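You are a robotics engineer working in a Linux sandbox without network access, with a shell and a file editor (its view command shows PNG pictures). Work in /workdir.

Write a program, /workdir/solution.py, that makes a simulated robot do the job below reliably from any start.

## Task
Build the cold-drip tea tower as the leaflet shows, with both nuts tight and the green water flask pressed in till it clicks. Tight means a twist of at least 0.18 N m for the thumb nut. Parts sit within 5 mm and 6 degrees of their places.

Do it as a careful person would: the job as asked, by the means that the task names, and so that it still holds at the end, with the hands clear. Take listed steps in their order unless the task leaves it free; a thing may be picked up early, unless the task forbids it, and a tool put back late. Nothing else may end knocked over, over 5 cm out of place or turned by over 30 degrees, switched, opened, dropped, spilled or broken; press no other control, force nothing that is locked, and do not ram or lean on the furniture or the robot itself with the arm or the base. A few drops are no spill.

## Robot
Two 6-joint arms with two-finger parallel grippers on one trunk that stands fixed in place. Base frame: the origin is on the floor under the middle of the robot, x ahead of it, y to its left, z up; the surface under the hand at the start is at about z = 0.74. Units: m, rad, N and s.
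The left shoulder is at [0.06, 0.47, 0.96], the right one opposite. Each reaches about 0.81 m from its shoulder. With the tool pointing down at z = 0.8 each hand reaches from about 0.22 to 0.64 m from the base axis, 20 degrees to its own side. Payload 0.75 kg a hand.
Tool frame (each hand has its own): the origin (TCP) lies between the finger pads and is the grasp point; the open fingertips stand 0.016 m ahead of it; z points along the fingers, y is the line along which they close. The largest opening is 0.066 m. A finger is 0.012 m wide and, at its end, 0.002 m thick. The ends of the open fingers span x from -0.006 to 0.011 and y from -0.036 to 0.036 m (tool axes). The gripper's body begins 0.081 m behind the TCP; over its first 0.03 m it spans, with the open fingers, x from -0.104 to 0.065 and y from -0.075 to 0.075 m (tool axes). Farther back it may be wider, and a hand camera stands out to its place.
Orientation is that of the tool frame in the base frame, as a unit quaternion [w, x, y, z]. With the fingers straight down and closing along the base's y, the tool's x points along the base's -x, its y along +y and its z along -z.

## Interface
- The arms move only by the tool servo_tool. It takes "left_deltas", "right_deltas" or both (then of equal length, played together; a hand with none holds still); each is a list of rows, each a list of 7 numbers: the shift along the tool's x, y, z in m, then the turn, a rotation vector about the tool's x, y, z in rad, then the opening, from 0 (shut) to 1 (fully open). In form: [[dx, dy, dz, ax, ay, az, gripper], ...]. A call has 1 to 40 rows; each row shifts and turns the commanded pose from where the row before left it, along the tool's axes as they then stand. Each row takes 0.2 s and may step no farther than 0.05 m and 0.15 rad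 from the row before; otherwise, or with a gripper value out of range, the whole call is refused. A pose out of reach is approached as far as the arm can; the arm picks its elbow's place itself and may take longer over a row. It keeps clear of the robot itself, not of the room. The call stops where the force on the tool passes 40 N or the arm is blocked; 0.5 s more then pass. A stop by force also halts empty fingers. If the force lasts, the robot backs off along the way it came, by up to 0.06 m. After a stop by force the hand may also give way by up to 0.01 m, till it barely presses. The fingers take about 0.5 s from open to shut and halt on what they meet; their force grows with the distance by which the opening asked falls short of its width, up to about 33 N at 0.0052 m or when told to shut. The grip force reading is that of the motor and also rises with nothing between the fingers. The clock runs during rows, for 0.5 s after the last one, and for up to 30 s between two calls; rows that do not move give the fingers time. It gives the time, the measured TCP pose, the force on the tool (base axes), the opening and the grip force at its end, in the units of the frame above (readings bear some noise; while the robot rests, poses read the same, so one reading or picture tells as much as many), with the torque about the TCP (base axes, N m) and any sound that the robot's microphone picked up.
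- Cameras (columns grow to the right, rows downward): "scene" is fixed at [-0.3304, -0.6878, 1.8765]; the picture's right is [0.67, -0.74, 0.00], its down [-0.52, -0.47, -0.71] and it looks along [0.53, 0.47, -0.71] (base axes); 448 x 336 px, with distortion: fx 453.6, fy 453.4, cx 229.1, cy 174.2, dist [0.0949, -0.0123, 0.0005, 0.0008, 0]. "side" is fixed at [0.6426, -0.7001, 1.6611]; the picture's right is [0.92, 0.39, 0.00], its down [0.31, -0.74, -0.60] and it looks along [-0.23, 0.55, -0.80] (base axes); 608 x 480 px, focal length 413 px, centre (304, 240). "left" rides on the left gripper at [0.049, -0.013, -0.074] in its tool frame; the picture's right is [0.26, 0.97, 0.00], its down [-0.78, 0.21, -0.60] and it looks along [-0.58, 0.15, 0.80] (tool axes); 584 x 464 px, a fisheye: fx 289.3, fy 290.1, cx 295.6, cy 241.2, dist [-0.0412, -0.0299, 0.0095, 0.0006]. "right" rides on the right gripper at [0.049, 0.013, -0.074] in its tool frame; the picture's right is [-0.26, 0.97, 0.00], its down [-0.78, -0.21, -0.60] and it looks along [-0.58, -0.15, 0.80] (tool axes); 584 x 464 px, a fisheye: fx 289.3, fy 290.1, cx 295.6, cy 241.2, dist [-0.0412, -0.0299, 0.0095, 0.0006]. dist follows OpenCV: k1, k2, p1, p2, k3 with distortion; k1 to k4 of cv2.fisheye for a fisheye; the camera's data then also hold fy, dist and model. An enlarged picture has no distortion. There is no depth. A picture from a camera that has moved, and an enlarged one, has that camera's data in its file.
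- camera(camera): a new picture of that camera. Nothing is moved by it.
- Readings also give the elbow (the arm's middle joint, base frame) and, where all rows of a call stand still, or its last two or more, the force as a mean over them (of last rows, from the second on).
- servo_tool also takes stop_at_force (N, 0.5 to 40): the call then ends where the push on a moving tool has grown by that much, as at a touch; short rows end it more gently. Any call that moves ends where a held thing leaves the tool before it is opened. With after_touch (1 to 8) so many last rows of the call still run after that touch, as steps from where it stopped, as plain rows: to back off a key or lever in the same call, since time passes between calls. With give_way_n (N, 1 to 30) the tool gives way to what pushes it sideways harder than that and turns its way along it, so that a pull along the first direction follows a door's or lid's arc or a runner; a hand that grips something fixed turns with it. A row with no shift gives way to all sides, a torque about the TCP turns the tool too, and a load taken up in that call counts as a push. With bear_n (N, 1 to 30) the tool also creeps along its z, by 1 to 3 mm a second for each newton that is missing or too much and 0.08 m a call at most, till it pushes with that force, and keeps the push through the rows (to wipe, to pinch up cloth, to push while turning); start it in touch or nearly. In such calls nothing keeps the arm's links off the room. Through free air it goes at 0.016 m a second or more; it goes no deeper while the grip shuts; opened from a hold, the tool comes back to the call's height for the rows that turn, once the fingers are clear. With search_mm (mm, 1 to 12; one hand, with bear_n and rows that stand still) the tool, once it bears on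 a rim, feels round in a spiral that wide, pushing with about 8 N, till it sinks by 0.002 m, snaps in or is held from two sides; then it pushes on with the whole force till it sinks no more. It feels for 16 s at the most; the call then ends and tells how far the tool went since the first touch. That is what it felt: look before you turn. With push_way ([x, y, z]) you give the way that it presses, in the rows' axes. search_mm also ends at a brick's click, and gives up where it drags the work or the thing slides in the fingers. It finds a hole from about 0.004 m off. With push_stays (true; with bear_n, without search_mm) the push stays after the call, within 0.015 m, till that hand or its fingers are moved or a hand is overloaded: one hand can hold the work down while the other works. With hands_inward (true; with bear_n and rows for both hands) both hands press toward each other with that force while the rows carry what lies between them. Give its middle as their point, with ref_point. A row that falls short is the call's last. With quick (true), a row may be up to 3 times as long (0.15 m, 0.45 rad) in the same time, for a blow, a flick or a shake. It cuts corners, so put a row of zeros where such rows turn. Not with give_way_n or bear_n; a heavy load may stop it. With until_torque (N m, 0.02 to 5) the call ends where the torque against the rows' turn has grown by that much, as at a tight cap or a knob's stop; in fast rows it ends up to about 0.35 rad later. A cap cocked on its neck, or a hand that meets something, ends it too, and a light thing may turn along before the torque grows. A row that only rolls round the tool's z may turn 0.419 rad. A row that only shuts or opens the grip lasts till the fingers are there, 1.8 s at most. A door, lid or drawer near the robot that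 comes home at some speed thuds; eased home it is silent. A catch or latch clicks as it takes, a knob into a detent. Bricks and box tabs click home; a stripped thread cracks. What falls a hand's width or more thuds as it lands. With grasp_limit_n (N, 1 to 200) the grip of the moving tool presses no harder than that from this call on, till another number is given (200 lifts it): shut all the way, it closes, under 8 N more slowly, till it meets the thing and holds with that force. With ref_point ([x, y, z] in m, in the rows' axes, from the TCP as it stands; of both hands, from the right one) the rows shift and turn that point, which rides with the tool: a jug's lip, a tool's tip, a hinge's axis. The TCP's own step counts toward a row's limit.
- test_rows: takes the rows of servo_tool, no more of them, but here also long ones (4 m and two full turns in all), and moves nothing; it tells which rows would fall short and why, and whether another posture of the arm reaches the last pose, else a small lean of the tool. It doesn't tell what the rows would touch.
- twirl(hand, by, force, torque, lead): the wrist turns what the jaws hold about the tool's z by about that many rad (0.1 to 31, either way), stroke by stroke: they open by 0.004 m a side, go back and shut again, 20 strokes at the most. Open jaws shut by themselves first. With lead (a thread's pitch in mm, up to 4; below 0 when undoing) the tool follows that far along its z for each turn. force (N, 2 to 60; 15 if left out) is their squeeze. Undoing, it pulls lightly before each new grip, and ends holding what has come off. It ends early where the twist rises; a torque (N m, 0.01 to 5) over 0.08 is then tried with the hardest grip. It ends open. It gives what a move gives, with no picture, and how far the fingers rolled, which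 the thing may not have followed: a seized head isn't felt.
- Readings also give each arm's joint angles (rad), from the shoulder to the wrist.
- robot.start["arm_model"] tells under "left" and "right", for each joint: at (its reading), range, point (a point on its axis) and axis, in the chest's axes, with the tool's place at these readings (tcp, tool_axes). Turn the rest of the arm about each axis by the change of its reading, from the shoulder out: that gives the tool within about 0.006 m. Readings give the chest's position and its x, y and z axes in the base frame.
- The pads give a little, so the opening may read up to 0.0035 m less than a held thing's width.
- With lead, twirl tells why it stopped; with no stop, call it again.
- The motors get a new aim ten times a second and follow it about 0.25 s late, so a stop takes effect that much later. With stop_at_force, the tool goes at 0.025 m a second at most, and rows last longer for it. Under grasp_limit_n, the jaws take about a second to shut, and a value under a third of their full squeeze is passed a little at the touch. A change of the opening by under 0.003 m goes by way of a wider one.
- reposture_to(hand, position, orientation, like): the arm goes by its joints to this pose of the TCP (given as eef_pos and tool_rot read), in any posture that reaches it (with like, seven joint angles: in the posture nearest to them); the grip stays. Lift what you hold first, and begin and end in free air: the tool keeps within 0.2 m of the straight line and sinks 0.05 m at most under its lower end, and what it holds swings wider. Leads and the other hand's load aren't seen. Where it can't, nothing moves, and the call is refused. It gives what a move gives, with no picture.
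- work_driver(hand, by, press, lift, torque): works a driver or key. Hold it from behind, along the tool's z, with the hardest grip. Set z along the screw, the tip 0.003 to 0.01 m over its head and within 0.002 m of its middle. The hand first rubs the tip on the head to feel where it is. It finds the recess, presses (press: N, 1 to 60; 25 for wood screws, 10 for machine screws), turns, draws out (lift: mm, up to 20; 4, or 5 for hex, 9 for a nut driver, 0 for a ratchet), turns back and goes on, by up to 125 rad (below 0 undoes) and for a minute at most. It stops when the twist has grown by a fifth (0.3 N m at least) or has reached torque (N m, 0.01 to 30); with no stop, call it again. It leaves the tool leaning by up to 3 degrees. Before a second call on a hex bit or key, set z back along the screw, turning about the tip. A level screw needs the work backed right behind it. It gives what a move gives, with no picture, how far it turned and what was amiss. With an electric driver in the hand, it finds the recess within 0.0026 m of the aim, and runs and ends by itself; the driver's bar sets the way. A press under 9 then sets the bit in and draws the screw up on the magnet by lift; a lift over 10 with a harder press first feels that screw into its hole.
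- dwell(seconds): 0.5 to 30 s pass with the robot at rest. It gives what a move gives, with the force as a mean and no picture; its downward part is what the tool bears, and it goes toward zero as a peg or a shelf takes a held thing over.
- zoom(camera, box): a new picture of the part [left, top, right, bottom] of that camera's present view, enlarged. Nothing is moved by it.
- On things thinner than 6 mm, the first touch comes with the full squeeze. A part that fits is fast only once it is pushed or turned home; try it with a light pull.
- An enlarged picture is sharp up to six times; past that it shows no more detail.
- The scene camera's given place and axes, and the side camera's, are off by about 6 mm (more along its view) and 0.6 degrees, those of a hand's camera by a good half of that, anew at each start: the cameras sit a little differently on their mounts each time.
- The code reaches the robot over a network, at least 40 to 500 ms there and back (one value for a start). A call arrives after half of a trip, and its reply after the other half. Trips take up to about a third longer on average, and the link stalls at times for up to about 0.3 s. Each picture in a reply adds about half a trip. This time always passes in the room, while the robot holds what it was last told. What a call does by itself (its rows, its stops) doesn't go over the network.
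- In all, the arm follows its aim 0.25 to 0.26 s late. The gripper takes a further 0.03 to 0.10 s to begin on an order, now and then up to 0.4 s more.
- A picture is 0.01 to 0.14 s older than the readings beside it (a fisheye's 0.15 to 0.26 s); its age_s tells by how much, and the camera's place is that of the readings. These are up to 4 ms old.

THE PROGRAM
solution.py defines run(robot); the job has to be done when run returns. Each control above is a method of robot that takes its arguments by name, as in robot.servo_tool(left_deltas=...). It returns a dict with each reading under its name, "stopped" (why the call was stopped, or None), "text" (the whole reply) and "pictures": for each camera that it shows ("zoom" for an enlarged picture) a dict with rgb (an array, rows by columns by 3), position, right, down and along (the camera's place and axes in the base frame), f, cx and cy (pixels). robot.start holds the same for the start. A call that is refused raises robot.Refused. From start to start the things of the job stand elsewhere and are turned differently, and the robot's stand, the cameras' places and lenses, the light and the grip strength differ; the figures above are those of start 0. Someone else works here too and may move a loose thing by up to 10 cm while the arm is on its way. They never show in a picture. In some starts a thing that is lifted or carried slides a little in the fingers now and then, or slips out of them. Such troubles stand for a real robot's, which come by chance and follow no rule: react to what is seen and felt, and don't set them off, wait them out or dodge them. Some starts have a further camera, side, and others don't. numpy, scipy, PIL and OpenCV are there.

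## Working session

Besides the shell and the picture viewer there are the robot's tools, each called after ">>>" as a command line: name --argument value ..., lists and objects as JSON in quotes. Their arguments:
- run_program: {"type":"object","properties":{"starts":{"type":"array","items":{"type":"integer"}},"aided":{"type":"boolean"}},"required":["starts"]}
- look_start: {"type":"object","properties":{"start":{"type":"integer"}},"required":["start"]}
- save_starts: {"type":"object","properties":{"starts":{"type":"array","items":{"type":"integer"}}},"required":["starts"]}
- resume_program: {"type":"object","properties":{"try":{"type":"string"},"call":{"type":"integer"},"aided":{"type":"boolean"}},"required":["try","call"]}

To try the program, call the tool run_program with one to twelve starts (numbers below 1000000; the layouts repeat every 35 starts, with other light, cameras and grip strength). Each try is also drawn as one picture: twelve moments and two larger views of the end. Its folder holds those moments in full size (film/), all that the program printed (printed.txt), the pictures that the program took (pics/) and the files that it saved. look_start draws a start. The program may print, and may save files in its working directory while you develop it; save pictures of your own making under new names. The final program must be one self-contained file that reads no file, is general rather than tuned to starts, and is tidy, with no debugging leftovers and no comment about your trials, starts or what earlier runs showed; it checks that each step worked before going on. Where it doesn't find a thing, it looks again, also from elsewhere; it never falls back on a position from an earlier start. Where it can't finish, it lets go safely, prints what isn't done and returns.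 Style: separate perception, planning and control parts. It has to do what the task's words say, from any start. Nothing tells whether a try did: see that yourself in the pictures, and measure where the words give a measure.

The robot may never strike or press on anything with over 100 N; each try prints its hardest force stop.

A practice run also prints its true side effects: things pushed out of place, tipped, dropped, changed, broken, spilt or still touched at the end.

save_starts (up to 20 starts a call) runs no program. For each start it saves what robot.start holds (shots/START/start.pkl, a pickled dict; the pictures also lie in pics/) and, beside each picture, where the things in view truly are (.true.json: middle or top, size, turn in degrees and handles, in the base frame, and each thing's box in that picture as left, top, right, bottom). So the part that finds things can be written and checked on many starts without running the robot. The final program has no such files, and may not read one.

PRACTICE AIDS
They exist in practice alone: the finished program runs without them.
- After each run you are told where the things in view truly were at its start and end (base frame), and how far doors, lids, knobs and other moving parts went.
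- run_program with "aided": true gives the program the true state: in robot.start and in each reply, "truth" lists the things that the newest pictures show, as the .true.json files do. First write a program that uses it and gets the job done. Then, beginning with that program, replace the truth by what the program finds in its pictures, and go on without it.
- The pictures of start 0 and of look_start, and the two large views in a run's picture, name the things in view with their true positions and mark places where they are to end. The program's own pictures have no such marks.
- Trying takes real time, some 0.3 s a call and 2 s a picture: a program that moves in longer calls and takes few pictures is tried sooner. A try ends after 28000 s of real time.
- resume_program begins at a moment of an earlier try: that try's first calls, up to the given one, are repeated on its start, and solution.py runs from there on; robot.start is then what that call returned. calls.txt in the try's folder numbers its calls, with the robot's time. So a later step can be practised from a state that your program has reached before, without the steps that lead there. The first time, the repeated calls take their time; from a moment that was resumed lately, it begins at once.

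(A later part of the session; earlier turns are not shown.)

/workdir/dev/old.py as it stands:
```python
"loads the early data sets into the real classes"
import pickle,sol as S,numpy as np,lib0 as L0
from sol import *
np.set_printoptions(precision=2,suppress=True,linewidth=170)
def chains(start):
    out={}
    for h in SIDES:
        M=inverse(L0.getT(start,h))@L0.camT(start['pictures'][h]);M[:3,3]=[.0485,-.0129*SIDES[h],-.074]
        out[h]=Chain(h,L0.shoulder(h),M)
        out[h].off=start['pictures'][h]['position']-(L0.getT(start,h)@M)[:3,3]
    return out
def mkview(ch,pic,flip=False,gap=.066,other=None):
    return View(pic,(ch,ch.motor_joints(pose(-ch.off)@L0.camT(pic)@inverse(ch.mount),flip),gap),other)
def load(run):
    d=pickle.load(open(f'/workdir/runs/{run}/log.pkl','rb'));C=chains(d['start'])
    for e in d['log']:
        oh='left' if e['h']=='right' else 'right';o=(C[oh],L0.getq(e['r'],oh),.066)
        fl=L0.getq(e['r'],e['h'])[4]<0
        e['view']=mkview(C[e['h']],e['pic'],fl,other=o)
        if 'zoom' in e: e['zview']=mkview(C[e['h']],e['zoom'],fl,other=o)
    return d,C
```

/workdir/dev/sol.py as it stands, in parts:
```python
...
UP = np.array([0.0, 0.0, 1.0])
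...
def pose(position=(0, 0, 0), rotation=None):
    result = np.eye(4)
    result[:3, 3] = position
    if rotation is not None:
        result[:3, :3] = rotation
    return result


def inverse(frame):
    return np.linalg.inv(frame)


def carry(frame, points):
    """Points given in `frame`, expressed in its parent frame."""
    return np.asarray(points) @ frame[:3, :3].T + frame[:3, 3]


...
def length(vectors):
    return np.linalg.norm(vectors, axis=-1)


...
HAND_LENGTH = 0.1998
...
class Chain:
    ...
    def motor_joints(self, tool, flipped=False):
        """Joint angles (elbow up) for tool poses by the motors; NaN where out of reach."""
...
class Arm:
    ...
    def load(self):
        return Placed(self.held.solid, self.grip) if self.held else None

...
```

>>> run_program --starts '[32,33,34,97,132,65,100,84,109,60,58,64]'

```text
start 32: the program ran to its end; ended at 1998 s after 1481 calls; force stops 0; side effects: none; picture: runs/044_start32/film.png
truly, at the start (base frame, m): tower post middle [0.469, 0.146, 0.751], turned -88.0 degrees; tower post middle [0.527, 0.195, 0.751], turned -91.0 degrees; square-holed shelf middle [0.592, -0.143, 0.746], turned 177.0 degrees; round-holed shelf middle [0.56, -0.252, 0.746], turned 1.0 degrees; glass carafe middle [0.636, 0.419, 0.782], turned -4.0 degrees; china funnel middle [0.332, 0.255, 0.75], turned 53.0 degrees; leaf chamber middle [0.562, 0.273, 0.777], turned 14.0 degrees; tall sieve middle [0.447, 0.33, 0.769], turned 173.0 degrees; rolled tea ball middle [0.295, -0.06, 0.754], turned 75.0 degrees; drip spreader middle [0.323, 0.022, 0.748], turned 174.0 degrees; brass dripper middle [0.373, -0.223, 0.76], turned -167.0 degrees; walnut lid middle [0.484, -0.456, 0.753], turned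 133.0 degrees; thumb nut middle [0.421, -0.342, 0.753], turned 67.0 degrees; thumb nut middle [0.385, 0.088, 0.753], turned 39.0 degrees; green water flask middle [0.686, -0.355, 0.784], turned -54.0 degrees; tiny dish middle [0.36, -0.075, 0.746], turned -90.0 degrees
truly, at the end (base frame, m): tower post middle [0.53, -0.068, 0.885], turned 179.0 degrees; tower post middle [0.53, 0.068, 0.885], turned -92.0 degrees; square-holed shelf middle [0.53, 0.0, 0.886], turned -90.0 degrees; round-holed shelf middle [0.529, 0.0, 1.004], turned 90.0 degrees; glass carafe middle [0.53, -0.001, 0.808], turned 48.0 degrees; china funnel middle [0.531, -0.001, 0.852], turned -14.0 degrees; leaf chamber middle [0.53, 0.0, 0.915], turned 96.0 degrees; tall sieve middle [0.53, 0.0, 0.933], turned -107.0 degrees; rolled tea ball middle [0.529, 0.001, 0.922], turned -55.0 degrees; drip spreader middle [0.53, 0.001, 0.965], turned 66.0 degrees; brass dripper middle [0.524, -0.001, 1.012], turned -85.0 degrees; walnut lid middle [0.529, -0.001, 1.114], turned 176.0 degrees; thumb nut middle [0.53, -0.068, 1.023], turned -82.0 degrees; thumb nut middle [0.53, 0.068, 1.023], turned 107.0 degrees; green water flask middle [0.529, 0.0, 1.063], turned 11.0 degrees
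Setback: the thumb nut is no longer where it was
The tower is built.

start 33: the program ran to its end; ended at 1805 s after 1369 calls; force stops 0; side effects: none; picture: runs/044_start33/film.png
truly, at the start (base frame, m): tower post middle [0.476, -0.009, 0.751], turned -86.0 degrees; tower post middle [0.416, 0.062, 0.751], turned -96.0 degrees; square-holed shelf middle [0.495, -0.305, 0.746], turned 0.0 degrees; round-holed shelf middle [0.455, -0.391, 0.746], turned 10.0 degrees; glass carafe middle [0.396, 0.163, 0.782], turned 134.0 degrees; china funnel middle [0.508, 0.192, 0.75], turned 164.0 degrees; leaf chamber middle [0.433, 0.306, 0.777], turned -126.0 degrees; tall sieve middle [0.598, 0.182, 0.769], turned -14.0 degrees; rolled tea ball middle [0.304, -0.373, 0.754], turned 171.0 degrees; drip spreader middle [0.641, -0.304, 0.748], turned 8.0 degrees; brass dripper middle [0.485, -0.624, 0.76], turned -16.0 degrees; walnut lid middle [0.666, -0.403, 0.753], turned -4.0 degrees; thumb nut middle [0.26, -0.067, 0.753], turned -45.0 degrees; thumb nut middle [0.371, -0.265, 0.753], turned -16.0 degrees; green water flask middle [0.378, -0.497, 0.784], turned -66.0 degrees; tiny dish middle [0.31, -0.225, 0.746], turned -90.0 degrees
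truly, at the end (base frame, m): tower post middle [0.48, -0.217, 0.885], turned -90.0 degrees; tower post middle [0.48, -0.082, 0.885], turned 178.0 degrees; square-holed shelf middle [0.48, -0.15, 0.886], turned 90.0 degrees; round-holed shelf middle [0.48, -0.15, 1.004], turned -89.0 degrees; glass carafe middle [0.48, -0.15, 0.808], turned 79.0 degrees; china funnel middle [0.481, -0.149, 0.852], turned 6.0 degrees; leaf chamber middle [0.48, -0.15, 0.915], turned -158.0 degrees; tall sieve middle [0.479, -0.149, 0.933], turned 0.0 degrees; rolled tea ball middle [0.474, -0.147, 0.921], turned -57.0 degrees; drip spreader middle [0.479, -0.148, 0.965], turned -1.0 degrees; brass dripper middle [0.474, -0.15, 1.012], turned -90.0 degrees; walnut lid middle [0.479, -0.15, 1.114], turned 72.0 degrees; thumb nut middle [0.48, -0.217, 1.023], turned 176.0 degrees; thumb nut middle [0.48, -0.082, 1.023], turned 37.0 degrees; green water flask middle [0.48, -0.15, 1.063], turned 36.0 degrees
Setback: the sieve is no longer where it was
The tower is built.

start 34: the program ran to its end; ended at 2157 s after 1451 calls; force stops 0; side effects: none; picture: runs/044_start34/film.png
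truly, at the start (base frame, m): tower post middle [0.39, 0.005, 0.751], turned -87.0 degrees; tower post middle [0.445, 0.05, 0.751], turned -90.0 degrees; square-holed shelf middle [0.365, -0.545, 0.746], turned 179.0 degrees; round-holed shelf middle [0.683, -0.313, 0.746], turned 42.0 degrees; glass carafe middle [0.55, 0.163, 0.782], turned 31.0 degrees; china funnel middle [0.541, 0.308, 0.75], turned -18.0 degrees; leaf chamber middle [0.371, 0.313, 0.777], turned -55.0 degrees; tall sieve middle [0.409, 0.119, 0.769], turned 105.0 degrees; rolled tea ball middle [0.3, -0.161, 0.754], turned -107.0 degrees; drip spreader middle [0.499, -0.316, 0.748], turned 69.0 degrees; brass dripper middle [0.402, -0.412, 0.76], turned -132.0 degrees; walnut lid middle [0.656, -0.455, 0.753], turned 118.0 degrees; thumb nut middle [0.319, -0.071, 0.753], turned -56.0 degrees; thumb nut middle [0.318, 0.136, 0.753], turned -125.0 degrees; green water flask middle [0.516, -0.57, 0.784], turned -162.0 degrees; tiny dish middle [0.31, -0.225, 0.746], turned -90.0 degrees
truly, at the end (base frame, m): tower post middle [0.48, -0.218, 0.885], turned -91.0 degrees; tower post middle [0.48, -0.082, 0.885], turned -92.0 degrees; square-holed shelf middle [0.48, -0.15, 0.886], turned 90.0 degrees; round-holed shelf middle [0.48, -0.15, 1.004], turned 91.0 degrees; glass carafe middle [0.48, -0.15, 0.808], turned -132.0 degrees; china funnel middle [0.481, -0.15, 0.852], turned 137.0 degrees; leaf chamber middle [0.479, -0.15, 0.915], turned -87.0 degrees; tall sieve middle [0.478, -0.149, 0.933], turned 53.0 degrees; rolled tea ball middle [0.478, -0.15, 0.922], turned -62.0 degrees; drip spreader middle [0.477, -0.149, 0.965], turned 73.0 degrees; brass dripper middle [0.473, -0.151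, 1.012], turned -90.0 degrees; walnut lid middle [0.478, -0.151, 1.114], turned -160.0 degrees; thumb nut middle [0.48, -0.217, 1.023], turned -86.0 degrees; thumb nut middle [0.48, -0.082, 1.023], turned -167.0 degrees; green water flask middle [0.479, -0.151, 1.063], turned -36.0 degrees
Setback: the china funnel is no longer where it was
Setback: the square-holed shelf isn't where it was left
The tower is built.

start 97: the program ran to its end; ended at 1100 s after 611 calls; force stops 0; side effects: tower upper is still touched; picture: runs/044_start97/film.png
truly, at the start (base frame, m): tower post middle [0.489, 0.138, 0.751], turned -92.0 degrees; tower post middle [0.57, 0.204, 0.751], turned -94.0 degrees; square-holed shelf middle [0.591, -0.143, 0.746], turned 1.0 degrees; round-holed shelf middle [0.587, -0.257, 0.746], turned -1.0 degrees; glass carafe middle [0.691, 0.283, 0.782], turned -170.0 degrees; china funnel middle [0.473, 0.398, 0.75], turned -102.0 degrees; leaf chamber middle [0.628, 0.387, 0.777], turned -6.0 degrees; tall sieve middle [0.392, 0.299, 0.769], turned -44.0 degrees; rolled tea ball middle [0.41, 0.062, 0.754], turned 18.0 degrees; drip spreader middle [0.619, -0.413, 0.748], turned 111.0 degrees; brass dripper middle [0.438, -0.184, 0.76], turned -145.0 degrees; walnut lid middle [0.49, -0.391, 0.753], turned 110.0 degrees; thumb nut middle [0.362, 0.198, 0.753], turned -18.0 degrees; thumb nut middle [0.369, -0.226, 0.753], turned -100.0 degrees; green water flask middle [0.779, -0.304, 0.784], turned 90.0 degrees; tiny dish middle [0.41, -0.075, 0.746], turned -90.0 degrees
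truly, at the end (base frame, m): tower post middle [0.58, -0.068, 0.884], turned -90.0 degrees; tower post middle [0.58, 0.068, 0.884], turned -90.0 degrees; square-holed shelf middle [0.581, 0.0, 0.886], turned 90.0 degrees; round-holed shelf middle [0.407, 0.069, 0.816], turned 60.0 degrees; glass carafe middle [0.581, -0.001, 0.808], turned 165.0 degrees; china funnel middle [0.581, -0.002, 0.852], turned -104.0 degrees; leaf chamber middle [0.581, 0.001, 0.914], turned 36.0 degrees; tall sieve middle [0.582, 0.002, 0.933], turned 62.0 degrees; rolled tea ball middle [0.581, 0.002, 0.922], turned -17.0 degrees; drip spreader middle [0.582, 0.001, 0.964], turned 71.0 degrees; brass dripper middle [0.438, -0.184, 0.76], turned -145.0 degrees; walnut lid middle [0.49, -0.391, 0.753], turned 110.0 degrees; thumb nut middle [0.362, 0.198, 0.753], turned -18.0 degrees; thumb nut middle [0.369, -0.226, 0.753], turned -100.0 degrees; green water flask middle [0.779, -0.304, 0.784], turned 90.0 degrees; tiny dish middle [0.41, -0.075, 0.746], turned -90.0 degrees
Setback: the right arm has no free path
Setback: the right arm has no free path
Setback: the right arm has no free path
Setback: the right arm has no free path
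Setback: the right arm has no free path
Setback: the right arm has no free path
Setback: the right arm has no free path
Setback: the right arm has no free path
Setback: the right arm has no free path
Setback: the right arm has no free path
Setback: the right arm has no free path
Setback: the right arm has no free path
Giving up: too many setbacks
Setback: the right arm has no free path
Setback: the right arm has no free path
Setback: the right arm has no free path
Setback: the right arm has no free path
Setback: the right arm has no free path
Setback: the right arm has no free path
Setback: the right arm has no free path
Setback: the right arm has no free path
Setback: the right arm has no free path
Setback: the right arm has no free path
Setback: the right arm has no free path
Setback: the right arm has no free path
Not done: round-holed shelf, thumb nut, thumb nut, brass dripper, green water flask, walnut lid

start 132: the program ran to its end; ended at 866 s after 615 calls; force stops 0; side effects: tower tea is still touched; picture: runs/044_start132/film.png
truly, at the start (base frame, m): tower post middle [0.489, 0.138, 0.751], turned -92.0 degrees; tower post middle [0.57, 0.204, 0.751], turned -94.0 degrees; square-holed shelf middle [0.591, -0.143, 0.746], turned 1.0 degrees; round-holed shelf middle [0.587, -0.257, 0.746], turned -1.0 degrees; glass carafe middle [0.691, 0.283, 0.782], turned -170.0 degrees; china funnel middle [0.473, 0.398, 0.75], turned -102.0 degrees; leaf chamber middle [0.628, 0.387, 0.777], turned -6.0 degrees; tall sieve middle [0.392, 0.299, 0.769], turned -44.0 degrees; rolled tea ball middle [0.41, 0.062, 0.754], turned 18.0 degrees; drip spreader middle [0.619, -0.413, 0.748], turned 111.0 degrees; brass dripper middle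 [0.438, -0.184, 0.76], turned -145.0 degrees; walnut lid middle [0.49, -0.391, 0.753], turned 110.0 degrees; thumb nut middle [0.362, 0.198, 0.753], turned -18.0 degrees; thumb nut middle [0.369, -0.226, 0.753], turned -100.0 degrees; green water flask middle [0.779, -0.304, 0.784], turned 90.0 degrees; tiny dish middle [0.41, -0.075, 0.746], turned -90.0 degrees
truly, at the end (base frame, m): tower post middle [0.58, -0.068, 0.884], turned -90.0 degrees; tower post middle [0.58, 0.068, 0.884], turned -90.0 degrees; square-holed shelf middle [0.581, 0.0, 0.886], turned -90.0 degrees; round-holed shelf middle [0.587, -0.257, 0.746], turned -1.0 degrees; glass carafe middle [0.58, -0.001, 0.808], turned 165.0 degrees; china funnel middle [0.58, -0.001, 0.852], turned -104.0 degrees; leaf chamber middle [0.58, 0.001, 0.914], turned 36.0 degrees; tall sieve middle [0.58, 0.002, 0.933], turned 61.0 degrees; rolled tea ball middle [0.462, -0.021, 0.982], turned 23.0 degrees; drip spreader middle [0.619, -0.413, 0.748], turned 111.0 degrees; brass dripper middle [0.438, -0.184, 0.76], turned -145.0 degrees; walnut lid middle [0.49, -0.391, 0.753], turned 110.0 degrees; thumb nut middle [0.362, 0.198, 0.753], turned -18.0 degrees; thumb nut middle [0.369, -0.226, 0.753], turned -100.0 degrees; green water flask middle [0.779, -0.304, 0.784], turned 90.0 degrees; tiny dish middle [0.41, -0.075, 0.746], turned -90.0 degrees
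Setback: the post isn't where it was left
Setback: the tea ball isn't held as it should be
Setback: the left arm didn't get to where it was sent
Setback: stopped in row 16 (left hand): the arm was blocked; the commanded pose is now the measured one
Setback: the left arm didn't get to where it was sent
Setback: the left arm didn't get to where it was sent
Setback: the left arm didn't get to where it was sent
Setback: stopped in row 14 (left hand): the arm was blocked; the commanded pose is now the measured one
Setback: the left arm didn't get to where it was sent
Setback: the left arm didn't get to where it was sent
Setback: the left arm didn't get to where it was sent
Setback: the left arm didn't get to where it was sent
Setback: the left arm didn't get to where it was sent
Giving up: too many setbacks
Setback: stopped in row 15 (left hand): the arm was blocked; the commanded pose is now the measured one
Setback: the left arm didn't get to where it was sent
Setback: stopped in row 13 (left hand): the arm was blocked; the commanded pose is now the measured one
Setback: the left arm didn't get to where it was sent
Setback: the left arm didn't get to where it was sent
Setback: stopped in row 14 (left hand): the arm was blocked; the commanded pose is now the measured one
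Setback: the left arm didn't get to where it was sent
Setback: stopped in row 14 (left hand): the arm was blocked; the commanded pose is now the measured one
Setback: the left arm didn't get to where it was sent
Setback: the left arm didn't get to where it was sent
Setback: the left arm didn't get to where it was sent
Setback: the left arm didn't get to where it was sent
Not done: tea ball, drip spreader, round-holed shelf, thumb nut, thumb nut, brass dripper, green water flask, walnut lid

start 65: the program ran to its end; ended at 2144 s after 1565 calls; force stops 0; side effects: none; picture: runs/044_start65/film.png
truly, at the start (base frame, m): tower post middle [0.557, 0.101, 0.751], turned -92.0 degrees; tower post middle [0.561, 0.183, 0.751], turned -87.0 degrees; square-holed shelf middle [0.535, -0.213, 0.746], turned 1.0 degrees; round-holed shelf middle [0.594, -0.317, 0.746], turned -170.0 degrees; glass carafe middle [0.634, 0.259, 0.782], turned -79.0 degrees; china funnel middle [0.469, 0.282, 0.75], turned -106.0 degrees; leaf chamber middle [0.579, 0.384, 0.777], turned -86.0 degrees; tall sieve middle [0.436, 0.374, 0.769], turned 95.0 degrees; rolled tea ball middle [0.371, -0.224, 0.754], turned -60.0 degrees; drip spreader middle [0.504, -0.437, 0.748], turned -23.0 degrees; brass dripper middle [0.389, -0.321, 0.76], turned -103.0 degrees; walnut lid middle [0.606, -0.46, 0.753], turned -93.0 degrees; thumb nut middle [0.38, -0.031, 0.753], turned 37.0 degrees; thumb nut middle [0.448, -0.057, 0.753], turned 146.0 degrees; green water flask middle [0.749, -0.369, 0.784], turned 69.0 degrees; tiny dish middle [0.41, -0.125, 0.746], turned -90.0 degrees
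truly, at the end (base frame, m): tower post middle [0.58, -0.118, 0.885], turned -91.0 degrees; tower post middle [0.58, 0.018, 0.885], turned -92.0 degrees; square-holed shelf middle [0.58, -0.05, 0.886], turned 90.0 degrees; round-holed shelf middle [0.58, -0.05, 1.004], turned -89.0 degrees; glass carafe middle [0.58, -0.051, 0.808], turned -118.0 degrees; china funnel middle [0.58, -0.051, 0.852], turned -127.0 degrees; leaf chamber middle [0.58, -0.05, 0.915], turned -47.0 degrees; tall sieve middle [0.581, -0.05, 0.933], turned 125.0 degrees; rolled tea ball middle [0.58, -0.05, 0.922], turned 16.0 degrees; drip spreader middle [0.581, -0.05, 0.965], turned -93.0 degrees; brass dripper middle [0.574, -0.051, 1.012], turned -89.0 degrees; walnut lid middle [0.58, -0.05, 1.114], turned -115.0 degrees; thumb nut middle [0.58, -0.118, 1.023], turned -59.0 degrees; thumb nut middle [0.58, 0.018, 1.023], turned 112.0 degrees; green water flask middle [0.58, -0.05, 1.063], turned 84.0 degrees
The tower is built.

start 100: the program ran to its end; ended at 2095 s after 1521 calls; force stops 0; side effects: none; picture: runs/044_start100/film.png
truly, at the start (base frame, m): tower post middle [0.557, 0.101, 0.751], turned -92.0 degrees; tower post middle [0.561, 0.183, 0.751], turned -87.0 degrees; square-holed shelf middle [0.535, -0.213, 0.746], turned 1.0 degrees; round-holed shelf middle [0.594, -0.317, 0.746], turned -170.0 degrees; glass carafe middle [0.634, 0.259, 0.782], turned -79.0 degrees; china funnel middle [0.469, 0.282, 0.75], turned -106.0 degrees; leaf chamber middle [0.579, 0.384, 0.777], turned -86.0 degrees; tall sieve middle [0.436, 0.374, 0.769], turned 95.0 degrees; rolled tea ball middle [0.371, -0.224, 0.754], turned -60.0 degrees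; drip spreader middle [0.504, -0.437, 0.748], turned -23.0 degrees; brass dripper middle [0.389, -0.321, 0.76], turned -103.0 degrees; walnut lid middle [0.606, -0.46, 0.753], turned -93.0 degrees; thumb nut middle [0.38, -0.031, 0.753], turned 37.0 degrees; thumb nut middle [0.448, -0.057, 0.753], turned 146.0 degrees; green water flask middle [0.749, -0.369, 0.784], turned 69.0 degrees; tiny dish middle [0.41, -0.125, 0.746], turned -90.0 degrees
truly, at the end (base frame, m): tower post middle [0.58, -0.118, 0.885], turned -91.0 degrees; tower post middle [0.58, 0.018, 0.885], turned -92.0 degrees; square-holed shelf middle [0.58, -0.05, 0.886], turned 90.0 degrees; round-holed shelf middle [0.58, -0.05, 1.004], turned -89.0 degrees; glass carafe middle [0.581, -0.05, 0.808], turned -117.0 degrees; china funnel middle [0.581, -0.051, 0.852], turned -126.0 degrees; leaf chamber middle [0.58, -0.05, 0.915], turned -48.0 degrees; tall sieve middle [0.58, -0.051, 0.933], turned 125.0 degrees; rolled tea ball middle [0.58, -0.051, 0.922], turned 16.0 degrees; drip spreader middle [0.58, -0.052, 0.965], turned -93.0 degrees; brass dripper middle [0.574, -0.05, 1.012], turned -88.0 degrees; walnut lid middle [0.579, -0.049, 1.114], turned -115.0 degrees; thumb nut middle [0.58, 0.018, 1.023], turned -27.0 degrees; thumb nut middle [0.58, -0.118, 1.023], turned 164.0 degrees; green water flask middle [0.58, -0.05, 1.063], turned 84.0 degrees
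Setback: the thumb nut is no longer where it was
The tower is built.

start 84: the program ran to its end; ended at 2518 s after 1593 calls; force stops 0; side effects: none; picture: runs/044_start84/film.png
truly, at the start (base frame, m): tower post middle [0.587, 0.175, 0.751], turned -91.0 degrees; tower post middle [0.538, 0.222, 0.751], turned -89.0 degrees; square-holed shelf middle [0.615, -0.101, 0.746], turned -2.0 degrees; round-holed shelf middle [0.577, -0.185, 0.746], turned -4.0 degrees; glass carafe middle [0.653, 0.495, 0.782], turned 136.0 degrees; china funnel middle [0.394, 0.447, 0.75], turned -12.0 degrees; leaf chamber middle [0.448, 0.329, 0.777], turned -143.0 degrees; tall sieve middle [0.57, 0.355, 0.769], turned 164.0 degrees; rolled tea ball middle [0.352, -0.003, 0.754], turned -95.0 degrees; drip spreader middle [0.458, -0.335, 0.748], turned 137.0 degrees; brass dripper middle [0.398, -0.21, 0.76], turned -170.0 degrees; walnut lid middle [0.61, -0.356, 0.753], turned -69.0 degrees; thumb nut middle [0.385, -0.135, 0.753], turned 179.0 degrees; thumb nut middle [0.43, 0.063, 0.753], turned 133.0 degrees; green water flask middle [0.758, -0.385, 0.784], turned 58.0 degrees; tiny dish middle [0.41, -0.025, 0.746], turned -90.0 degrees
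truly, at the end (base frame, m): tower post middle [0.58, 0.118, 0.885], turned -91.0 degrees; tower post middle [0.58, -0.018, 0.884], turned -91.0 degrees; square-holed shelf middle [0.58, 0.05, 0.886], turned 90.0 degrees; round-holed shelf middle [0.58, 0.049, 1.004], turned 91.0 degrees; glass carafe middle [0.581, 0.049, 0.808], turned -163.0 degrees; china funnel middle [0.581, 0.049, 0.852], turned -11.0 degrees; leaf chamber middle [0.579, 0.05, 0.915], turned 151.0 degrees; tall sieve middle [0.58, 0.05, 0.933], turned 90.0 degrees; rolled tea ball middle [0.579, 0.05, 0.922], turned -5.0 degrees; drip spreader middle [0.579, 0.049, 0.965], turned 159.0 degrees; brass dripper middle [0.574, 0.049, 1.012], turned -88.0 degrees; walnut lid middle [0.58, 0.049, 1.114], turned -53.0 degrees; thumb nut middle [0.58, -0.018, 1.023], turned -139.0 degrees; thumb nut middle [0.58, 0.118, 1.023], turned 178.0 degrees; green water flask middle [0.579, 0.049, 1.063], turned 112.0 degrees
Setback: the china funnel slipped out of the fingers
The tower is built.

start 109: the program ran to its end; ended at 2528 s after 1819 calls; force stops 0; side effects: none; picture: runs/044_start109/film.png
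truly, at the start (base frame, m): tower post middle [0.568, 0.052, 0.751], turned -89.0 degrees; tower post middle [0.553, 0.127, 0.751], turned -92.0 degrees; square-holed shelf middle [0.598, -0.256, 0.746], turned 0.0 degrees; round-holed shelf middle [0.724, -0.345, 0.746], turned 3.0 degrees; glass carafe middle [0.633, 0.219, 0.782], turned 176.0 degrees; china funnel middle [0.366, -0.026, 0.75], turned -142.0 degrees; leaf chamber middle [0.64, 0.347, 0.777], turned 40.0 degrees; tall sieve middle [0.363, 0.193, 0.769], turned -99.0 degrees; rolled tea ball middle [0.466, -0.219, 0.754], turned -147.0 degrees; drip spreader middle [0.392, -0.268, 0.748], turned 120.0 degrees; brass dripper middle [0.394, -0.365, 0.76], turned -90.0 degrees; walnut lid middle [0.555, -0.45, 0.753], turned 77.0 degrees; thumb nut middle [0.544, 0.178, 0.753], turned 97.0 degrees; thumb nut middle [0.447, -0.016, 0.753], turned -160.0 degrees; green water flask middle [0.659, -0.453, 0.784], turned 5.0 degrees; tiny dish middle [0.41, -0.175, 0.746], turned -90.0 degrees
truly, at the end (base frame, m): tower post middle [0.58, -0.168, 0.884], turned -2.0 degrees; tower post middle [0.58, -0.032, 0.884], turned -92.0 degrees; square-holed shelf middle [0.58, -0.1, 0.886], turned 90.0 degrees; round-holed shelf middle [0.58, -0.099, 1.004], turned 90.0 degrees; glass carafe middle [0.58, -0.099, 0.808], turned 133.0 degrees; china funnel middle [0.579, -0.1, 0.852], turned 110.0 degrees; leaf chamber middle [0.581, -0.1, 0.914], turned -117.0 degrees; tall sieve middle [0.582, -0.1, 0.933], turned -141.0 degrees; rolled tea ball middle [0.582, -0.099, 0.922], turned -86.0 degrees; drip spreader middle [0.583, -0.1, 0.964], turned -144.0 degrees; brass dripper middle [0.574, -0.1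, 1.012], turned -88.0 degrees; walnut lid middle [0.579, -0.099, 1.114], turned -174.0 degrees; thumb nut middle [0.58, -0.032, 1.023], turned 84.0 degrees; thumb nut middle [0.58, -0.168, 1.023], turned 89.0 degrees; green water flask middle [0.579, -0.099, 1.063], turned 99.0 degrees
Setback: the tower is no longer where it was
Setback: the round-holed shelf slipped out of the fingers
Setback: the thumb nut slipped out of the fingers
The tower is built.

start 60: the program ran to its end; ended at 2371 s after 1557 calls; force stops 0; side effects: none; picture: runs/044_start60/film.png
truly, at the start (base frame, m): tower post middle [0.495, 0.093, 0.751], turned -84.0 degrees; tower post middle [0.477, 0.155, 0.751], turned -89.0 degrees; square-holed shelf middle [0.699, -0.198, 0.746], turned 88.0 degrees; round-holed shelf middle [0.645, -0.45, 0.746], turned 113.0 degrees; glass carafe middle [0.569, 0.337, 0.782], turned -45.0 degrees; china funnel middle [0.356, 0.233, 0.75], turned 53.0 degrees; leaf chamber middle [0.522, 0.235, 0.777], turned -27.0 degrees; tall sieve middle [0.655, 0.237, 0.769], turned 163.0 degrees; rolled tea ball middle [0.438, -0.08, 0.753], turned 62.0 degrees; drip spreader middle [0.318, -0.142, 0.748], turned -21.0 degrees; brass dripper middle [0.358, -0.294, 0.76], turned -165.0 degrees; walnut lid middle [0.476, -0.282, 0.753], turned 3.0 degrees; thumb nut middle [0.378, 0.006, 0.753], turned -33.0 degrees; thumb nut middle [0.378, -0.044, 0.753], turned -5.0 degrees; green water flask middle [0.42, -0.417, 0.784], turned -155.0 degrees; tiny dish middle [0.4, -0.102, 0.746], turned -91.0 degrees
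truly, at the end (base frame, m): tower post middle [0.53, -0.118, 0.885], turned -1.0 degrees; tower post middle [0.53, 0.018, 0.885], turned -92.0 degrees; square-holed shelf middle [0.53, -0.05, 0.886], turned 90.0 degrees; round-holed shelf middle [0.529, -0.049, 1.004], turned -90.0 degrees; glass carafe middle [0.53, -0.051, 0.808], turned 27.0 degrees; china funnel middle [0.529, -0.051, 0.852], turned 118.0 degrees; leaf chamber middle [0.53, -0.05, 0.915], turned -3.0 degrees; tall sieve middle [0.53, -0.049, 0.933], turned 158.0 degrees; rolled tea ball middle [0.533, -0.051, 0.921], turned 72.0 degrees; drip spreader middle [0.529, -0.049, 0.965], turned 179.0 degrees; brass dripper middle [0.524, -0.05, 1.012], turned -90.0 degrees; walnut lid middle [0.528, -0.05, 1.114], turned -55.0 degrees; thumb nut middle [0.53, -0.118, 1.023], turned -133.0 degrees; thumb nut middle [0.53, 0.018, 1.023], turned -122.0 degrees; green water flask middle [0.529, -0.05, 1.063], turned -61.0 degrees
Setback: the square-holed shelf isn't where it was left
The tower is built.

start 58: the program ran to its end; ended at 2053 s after 1517 calls; force stops 0; side effects: none; picture: runs/044_start58/film.png
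truly, at the start (base frame, m): tower post middle [0.552, 0.054, 0.751], turned -88.0 degrees; tower post middle [0.518, 0.101, 0.751], turned -92.0 degrees; square-holed shelf middle [0.686, -0.212, 0.746], turned 86.0 degrees; round-holed shelf middle [0.483, -0.3, 0.746], turned 28.0 degrees; glass carafe middle [0.627, 0.178, 0.782], turned 71.0 degrees; china funnel middle [0.5, 0.216, 0.75], turned 166.0 degrees; leaf chamber middle [0.431, 0.331, 0.777], turned 138.0 degrees; tall sieve middle [0.651, 0.333, 0.769], turned -54.0 degrees; rolled tea ball middle [0.407, -0.469, 0.754], turned 17.0 degrees; drip spreader middle [0.604, -0.464, 0.748], turned 72.0 degrees; brass dripper middle [0.327, -0.304, 0.76], turned 57.0 degrees; walnut lid middle [0.699, -0.377, 0.753], turned 122.0 degrees; thumb nut middle [0.36, -0.064, 0.753], turned 151.0 degrees; thumb nut middle [0.314, 0.184, 0.753], turned 38.0 degrees; green water flask middle [0.497, -0.579, 0.784], turned -92.0 degrees; tiny dish middle [0.36, -0.175, 0.746], turned -90.0 degrees
truly, at the end (base frame, m): tower post middle [0.53, -0.032, 0.885], turned -92.0 degrees; tower post middle [0.53, -0.168, 0.885], turned 0.0 degrees; square-holed shelf middle [0.53, -0.1, 0.886], turned 90.0 degrees; round-holed shelf middle [0.53, -0.1, 1.004], turned 91.0 degrees; glass carafe middle [0.53, -0.1, 0.808], turned -60.0 degrees; china funnel middle [0.53, -0.1, 0.852], turned 7.0 degrees; leaf chamber middle [0.53, -0.1, 0.915], turned 169.0 degrees; tall sieve middle [0.531, -0.1, 0.933], turned -60.0 degrees; rolled tea ball middle [0.531, -0.1, 0.922], turned 149.0 degrees; drip spreader middle [0.531, -0.099, 0.965], turned 80.0 degrees; brass dripper middle [0.524, -0.1, 1.012], turned -89.0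 degrees; walnut lid middle [0.528, -0.101, 1.114], turned 108.0 degrees; thumb nut middle [0.53, -0.167, 1.023], turned 36.0 degrees; thumb nut middle [0.53, -0.032, 1.023], turned 118.0 degrees; green water flask middle [0.529, -0.1, 1.063], turned -8.0 degrees
Setback: the square-holed shelf isn't where it was left
The tower is built.

start 64: the program ran to its end; ended at 1808 s after 1428 calls; force stops 0; side effects: none; picture: runs/044_start64/film.png
truly, at the start (base frame, m): tower post middle [0.511, 0.157, 0.751], turned -91.0 degrees; tower post middle [0.473, 0.239, 0.751], turned -108.0 degrees; square-holed shelf middle [0.572, -0.168, 0.746], turned 15.0 degrees; round-holed shelf middle [0.589, -0.28, 0.746], turned -4.0 degrees; glass carafe middle [0.559, 0.367, 0.782], turned 149.0 degrees; china funnel middle [0.379, 0.08, 0.75], turned 11.0 degrees; leaf chamber middle [0.458, 0.505, 0.777], turned 104.0 degrees; tall sieve middle [0.429, 0.409, 0.769], turned -41.0 degrees; rolled tea ball middle [0.38, -0.009, 0.754], turned -154.0 degrees; drip spreader middle [0.365, -0.2, 0.748], turned -43.0 degrees; brass dripper middle [0.345, -0.35, 0.76], turned 31.0 degrees; walnut lid middle [0.748, -0.313, 0.753], turned 16.0 degrees; thumb nut middle [0.299, 0.093, 0.753], turned 43.0 degrees; thumb nut middle [0.304, 0.157, 0.753], turned 178.0 degrees; green water flask middle [0.529, -0.373, 0.784], turned 75.0 degrees; tiny dish middle [0.36, -0.075, 0.746], turned -90.0 degrees
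truly, at the end (base frame, m): tower post middle [0.53, 0.068, 0.885], turned -91.0 degrees; tower post middle [0.53, -0.067, 0.885], turned 179.0 degrees; square-holed shelf middle [0.53, 0.0, 0.886], turned 90.0 degrees; round-holed shelf middle [0.53, 0.0, 1.004], turned 91.0 degrees; glass carafe middle [0.53, -0.001, 0.808], turned 84.0 degrees; china funnel middle [0.53, -0.001, 0.852], turned 137.0 degrees; leaf chamber middle [0.53, 0.001, 0.915], turned -170.0 degrees; tall sieve middle [0.529, 0.0, 0.933], turned -125.0 degrees; rolled tea ball middle [0.532, 0.005, 0.921], turned -51.0 degrees; drip spreader middle [0.529, 0.0, 0.965], turned 21.0 degrees; brass dripper middle [0.524, 0.0, 1.012], turned -90.0 degrees; walnut lid middle [0.529, 0.0, 1.114], turned 77.0 degrees; thumb nut middle [0.53, -0.067, 1.023], turned -45.0 degrees; thumb nut middle [0.53, 0.068, 1.023], turned -99.0 degrees; green water flask middle [0.529, 0.0, 1.063], turned 78.0 degrees
The tower is built.
```

```bash
cd /workdir; cp solution.py /tmp/solution_044.py; cp -r src /tmp/src_044; ls -la --time-style=full-iso runs/044_start*/printed.txt | awk '{print substr($7,1,5),$9}' | tr '\n' ' '; tail -22 runs/044_start97/calls.txt | cut -c1-200; grep -n "blocked" runs/044_start132/calls.txt | head -3 | cut -c1-200; ls runs/044_start132/pics | tail -12;  ls runs/044_start97/pics | tail -6
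```

```text
12:37 runs/044_start100/printed.txt 12:46 runs/044_start109/printed.txt 12:10 runs/044_start132/printed.txt 12:35 runs/044_start32/printed.txt 12:32 runs/044_start33/printed.txt 12:37 runs/044_start34/printed.txt 12:36 runs/044_start58/printed.txt 12:40 runs/044_start60/printed.txt 12:32 runs/044_start64/printed.txt 12:38 runs/044_start65/printed.txt 12:42 runs/044_start84/printed.txt 12:17 runs/044_start97/printed.txt 590 1062.5 s servo_tool
591 1064.8 s servo_tool
592 1066.5 s servo_tool
593 1067.0 s camera
594 1076.6 s servo_tool
595 1077.1 s camera
596 1078.7 s servo_tool
597 1079.9 s servo_tool
598 1081.2 s servo_tool
599 1082.5 s servo_tool
600 1083.7 s servo_tool
601 1084.9 s servo_tool
602 1086.1 s servo_tool
603 1088.6 s servo_tool
604 1090.1 s servo_tool
605 1091.5 s servo_tool
606 1093.0 s servo_tool
607 1094.2 s servo_tool
608 1095.9 s servo_tool
609 1097.0 s servo_tool
610 1099.2 s servo_tool
611 1099.7 s camera
600_left.json
600_left.png
601_right.json
601_right.png
602_zoom.json
602_zoom.png
612_left.json
612_left.png
613_right.json
613_right.png
614_zoom.json
614_zoom.png
645_right.json
645_right.png
647_left.json
647_left.png
663_left.json
663_left.png
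```

View /workdir/runs/044_start97/film.png

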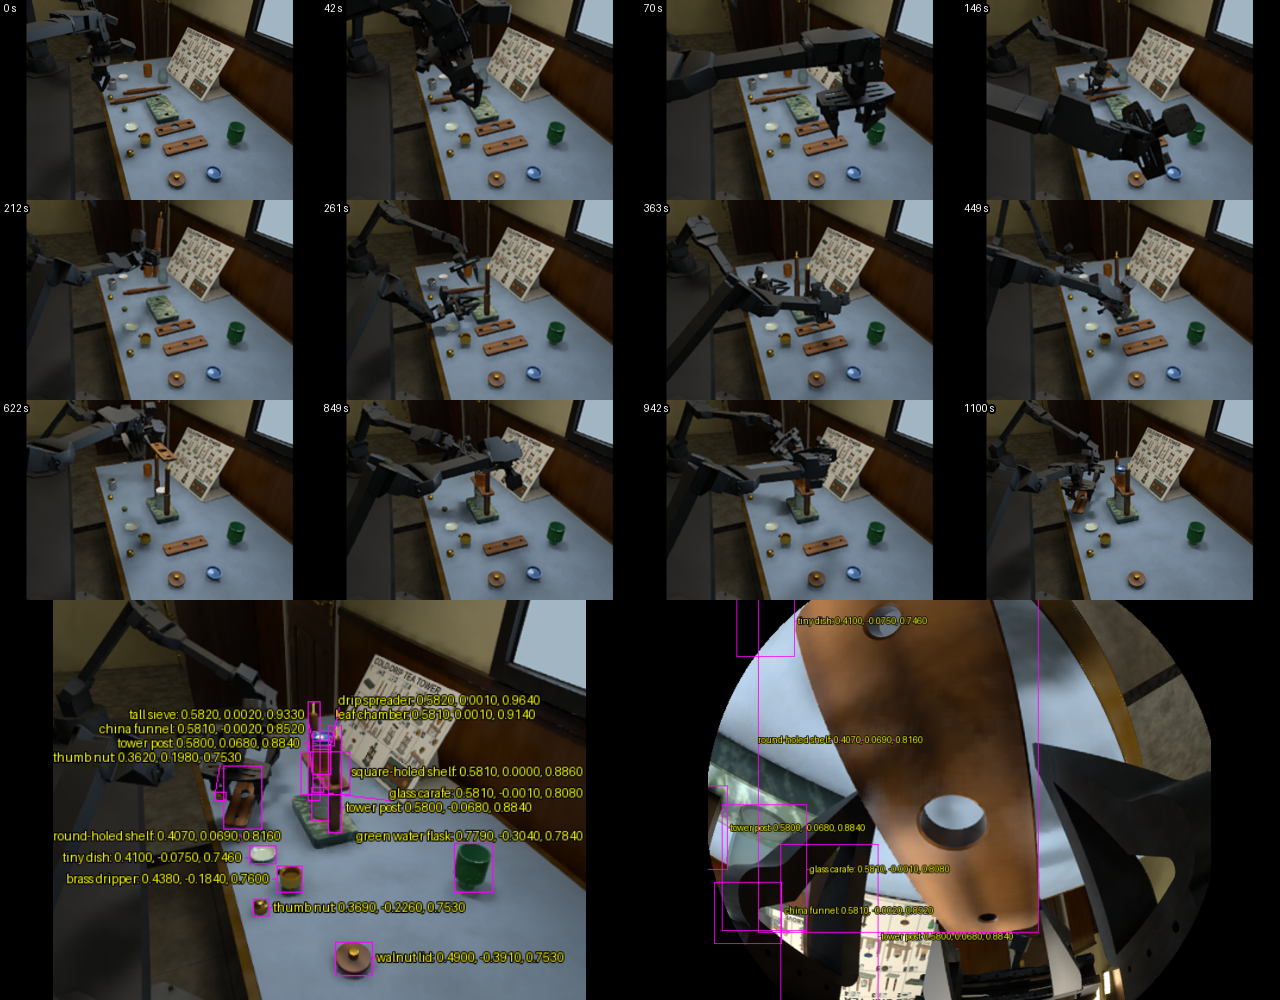

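View /workdir/runs/044_start132/film.png

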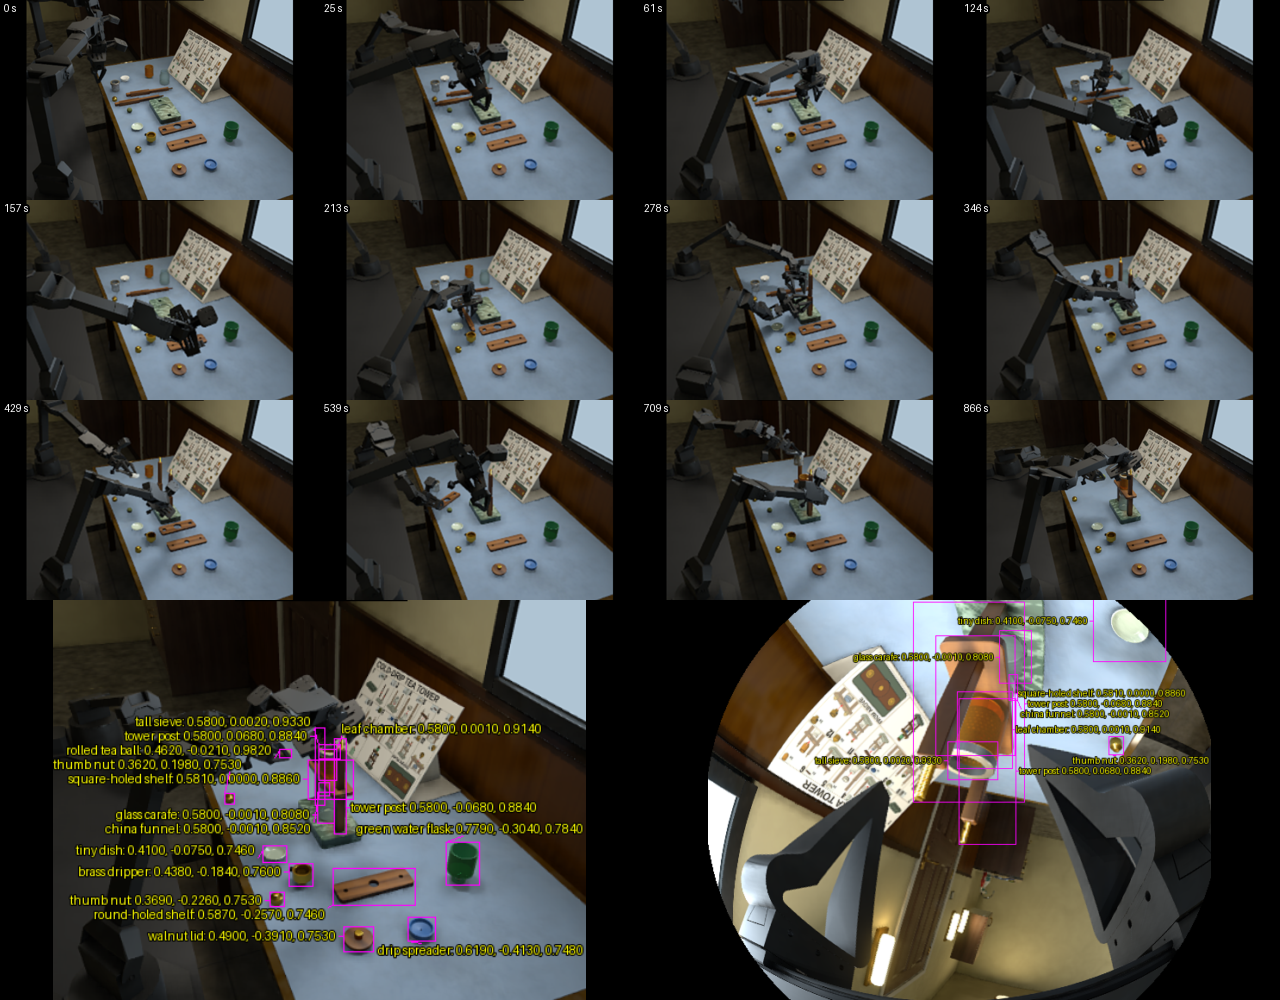

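```bash
cd /workdir; python -c "
import cv2,numpy as np
d='runs/044_start132/'
import glob
f=sorted(glob.glob(d+'film/*'))
print([x.split('/')[-1] for x in f])
ims=[cv2.resize(cv2.imread(d+'pics/'+n+'.png'),(584,464)) for n in ('612_left','613_right','614_zoom')]+[cv2.resize(cv2.imread(f[-1]),(584,464))]
cv2.imwrite('/tmp/a.png',np.vstack([np.hstack(ims[:2]),np.hstack(ims[2:])]))"; sed -n '553,585p' runs/044_start132/calls.txt | tr '\n' ';'
```

```text
['00_0s.png', '01_25s.png', '02_61s.png', '03_124s.png', '04_157s.png', '05_213s.png', '06_278s.png', '07_346s.png', '08_429s.png', '09_539s.png', '10_709s.png', '11_866s.png']
553 778.0 s servo_tool;554 779.1 s servo_tool;555 779.9 s servo_tool;556 780.0 s camera;557 780.1 s camera;558 780.3 s zoom;559 783.2 s servo_tool;560 784.2 s servo_tool;561 785.4 s servo_tool;562 786.5 s servo_tool;563 787.3 s servo_tool;564 788.1 s servo_tool;565 789.4 s servo_tool;566 790.6 s servo_tool;567 791.4 s servo_tool;568 791.5 s camera;569 791.6 s camera;570 791.8 s zoom;571 794.4 s reposture_to;572 798.6 s servo_tool;573 803.1 s servo_tool;574 804.4 s reposture_to;575 805.4 s servo_tool;576 806.6 s reposture_to;577 807.7 s servo_tool;578 809.0 s reposture_to;579 810.0 s servo_tool;580 811.2 s reposture_to;581 815.2 s servo_tool;582 816.4 s reposture_to;583 817.4 s servo_tool;584 818.7 s reposture_to;585 819.7 s servo_tool;
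```

View /tmp/a.png

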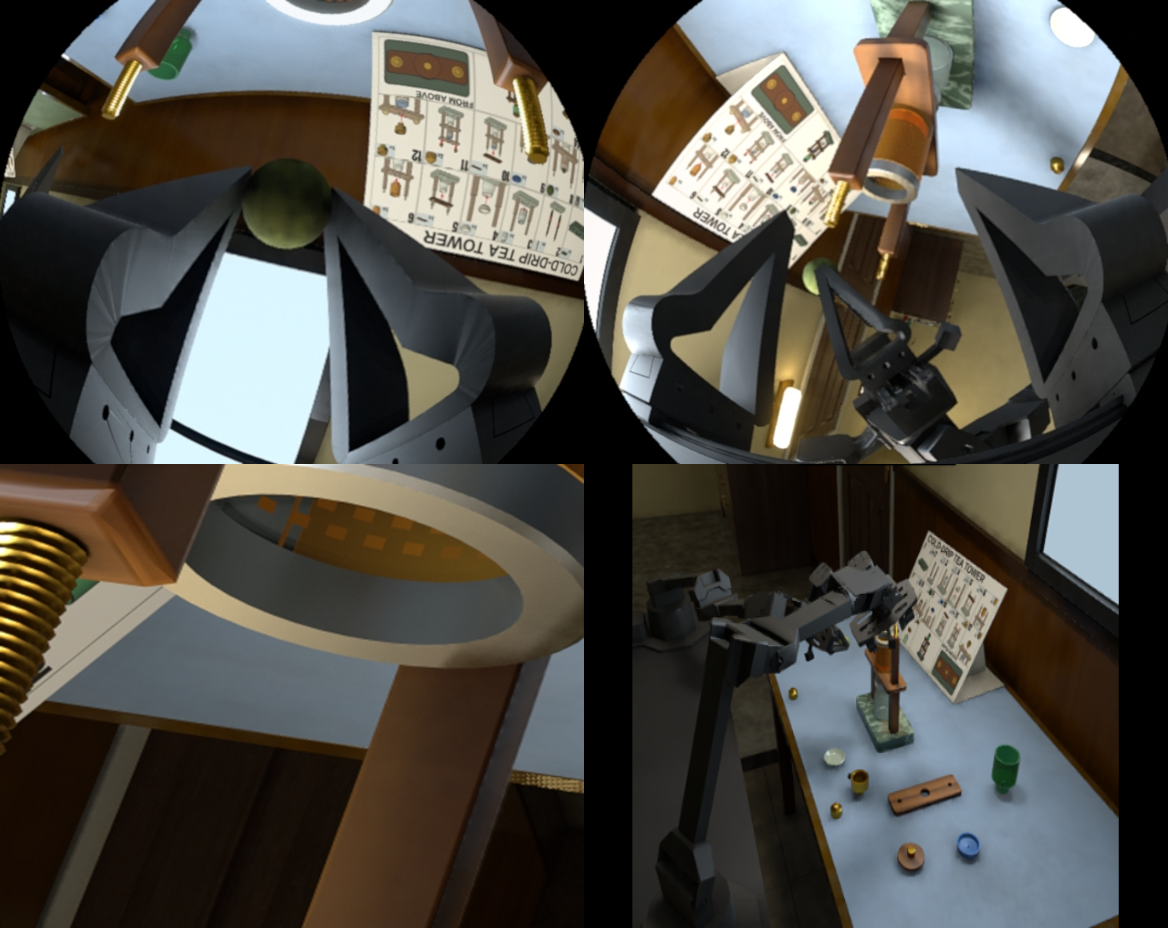

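```bash
cd /workdir; cat > /tmp/r3.py <<'EOF'
from offline import *
import json,glob
np.set_printoptions(precision=2,suppress=True)
C=chains(pickle.load(open('/workdir/shots/0/start.pkl','rb')))
for run,lo,hi in (('044_start132',540,620),('044_start97',545,600)):
  for f in sorted(glob.glob(f'/workdir/runs/{run}/pics/*_left.json')):
    n=int(f.split('/')[-1].split('_')[0])
    if lo<=n<=hi:
        d=json.load(open(f));d=d.get('camera',d) if isinstance(d.get('camera'),dict) else d
        T=pose(d['position'],np.c_[d['right'],d['down'],d['along']])@inverse(C['left'].mount)
        print(n,(T[:3,3]*1e3).round(),'z',T[:3,2],'span',round(length(carry(T,-UP*HAND_LENGTH)-C['left'].shoulder)*1e3),C['left'].motor_joints(T))
  print()
EOF
./q /tmp/r3.py; sed -n '520,553p' runs/044_start132/calls.txt | tr '\n' ';'
```

```text
545 [ 574.    3. 1032.] z [ 0.85 -0.16 -0.51] span 582 [-0.9   0.79  0.76  0.83  0.88  2.18]
554 [ 573.    7. 1010.] z [ 0.85 -0.15 -0.51] span 573 [-0.9   0.78  0.86  0.89  0.82  2.11]
570 [574.   8. 962.] z [ 0.85 -0.16 -0.5 ] span 560 [-0.9   0.81  0.98  1.02  0.73  1.92]
578 [574.   6. 995.] z [ 0.85 -0.15 -0.51] span 572 [-0.9   0.8   0.87  0.9   0.81  2.08]
583 [408.  63. 817.] z [ 0.76  0.16 -0.63] span 481 [-1.15  0.76  1.5   1.11  1.01 -1.99]
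594 [ 578.    7. 1017.] z [ 0.68 -0.33 -0.65] span 582 [-0.81  0.77  0.76  0.37  0.82 -0.43]
600 [ 576.    6. 1029.] z [ 0.61 -0.3  -0.73] span 605 [-0.8   0.95  0.32  0.25  1.16 -0.3 ]
612 [ 601.    8. 1047.] z [ 0.72 -0.29 -0.63] span 605 [-0.79  0.95  0.32  0.36  1.05 -0.4 ]

556 [ 580.    5. 1016.] z [ 0.69 -0.33 -0.65] span 584 [-0.81  0.78  0.74  0.37  0.83 -0.43]
565 [576.   8. 986.] z [ 0.69 -0.33 -0.65] span 570 [-0.81  0.75  0.89  0.42  0.71 -0.5 ]
576 [ 568.    1. 1022.] z [ 0.54 -0.53 -0.65] span 573 [-0.74  0.71  0.85 -0.04  0.72 -2.52]
592 [ 632.   90. 1086.] z [ 0.39 -0.87 -0.32] span 570 [-0.4   0.69  0.89 -1.12  0.81 -2.35]
600 [ 633.   89. 1087.] z [ 0.39 -0.87 -0.32] span 571 [-0.4   0.7   0.88 -1.12  0.81 -2.35]

520 733.1 s servo_tool;521 734.0 s servo_tool;522 734.8 s servo_tool;523 735.6 s servo_tool;524 736.4 s servo_tool;525 737.2 s servo_tool;526 738.1 s servo_tool;527 738.2 s camera;528 738.3 s camera;529 738.5 s zoom;530 740.5 s servo_tool;531 741.5 s servo_tool;532 742.4 s servo_tool;533 743.8 s servo_tool;534 744.6 s servo_tool;535 744.7 s camera;536 744.9 s camera;537 745.1 s zoom;538 754.7 s servo_tool;539 754.8 s camera;540 755.9 s servo_tool;541 756.7 s servo_tool;542 757.5 s servo_tool;543 758.4 s servo_tool;544 760.4 s servo_tool;545 761.4 s servo_tool;546 762.8 s servo_tool;547 767.0 s servo_tool;548 774.1 s servo_tool;549 774.9 s servo_tool;550 775.0 s camera;551 775.2 s camera;552 775.3 s zoom;553 778.0 s servo_tool;
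```

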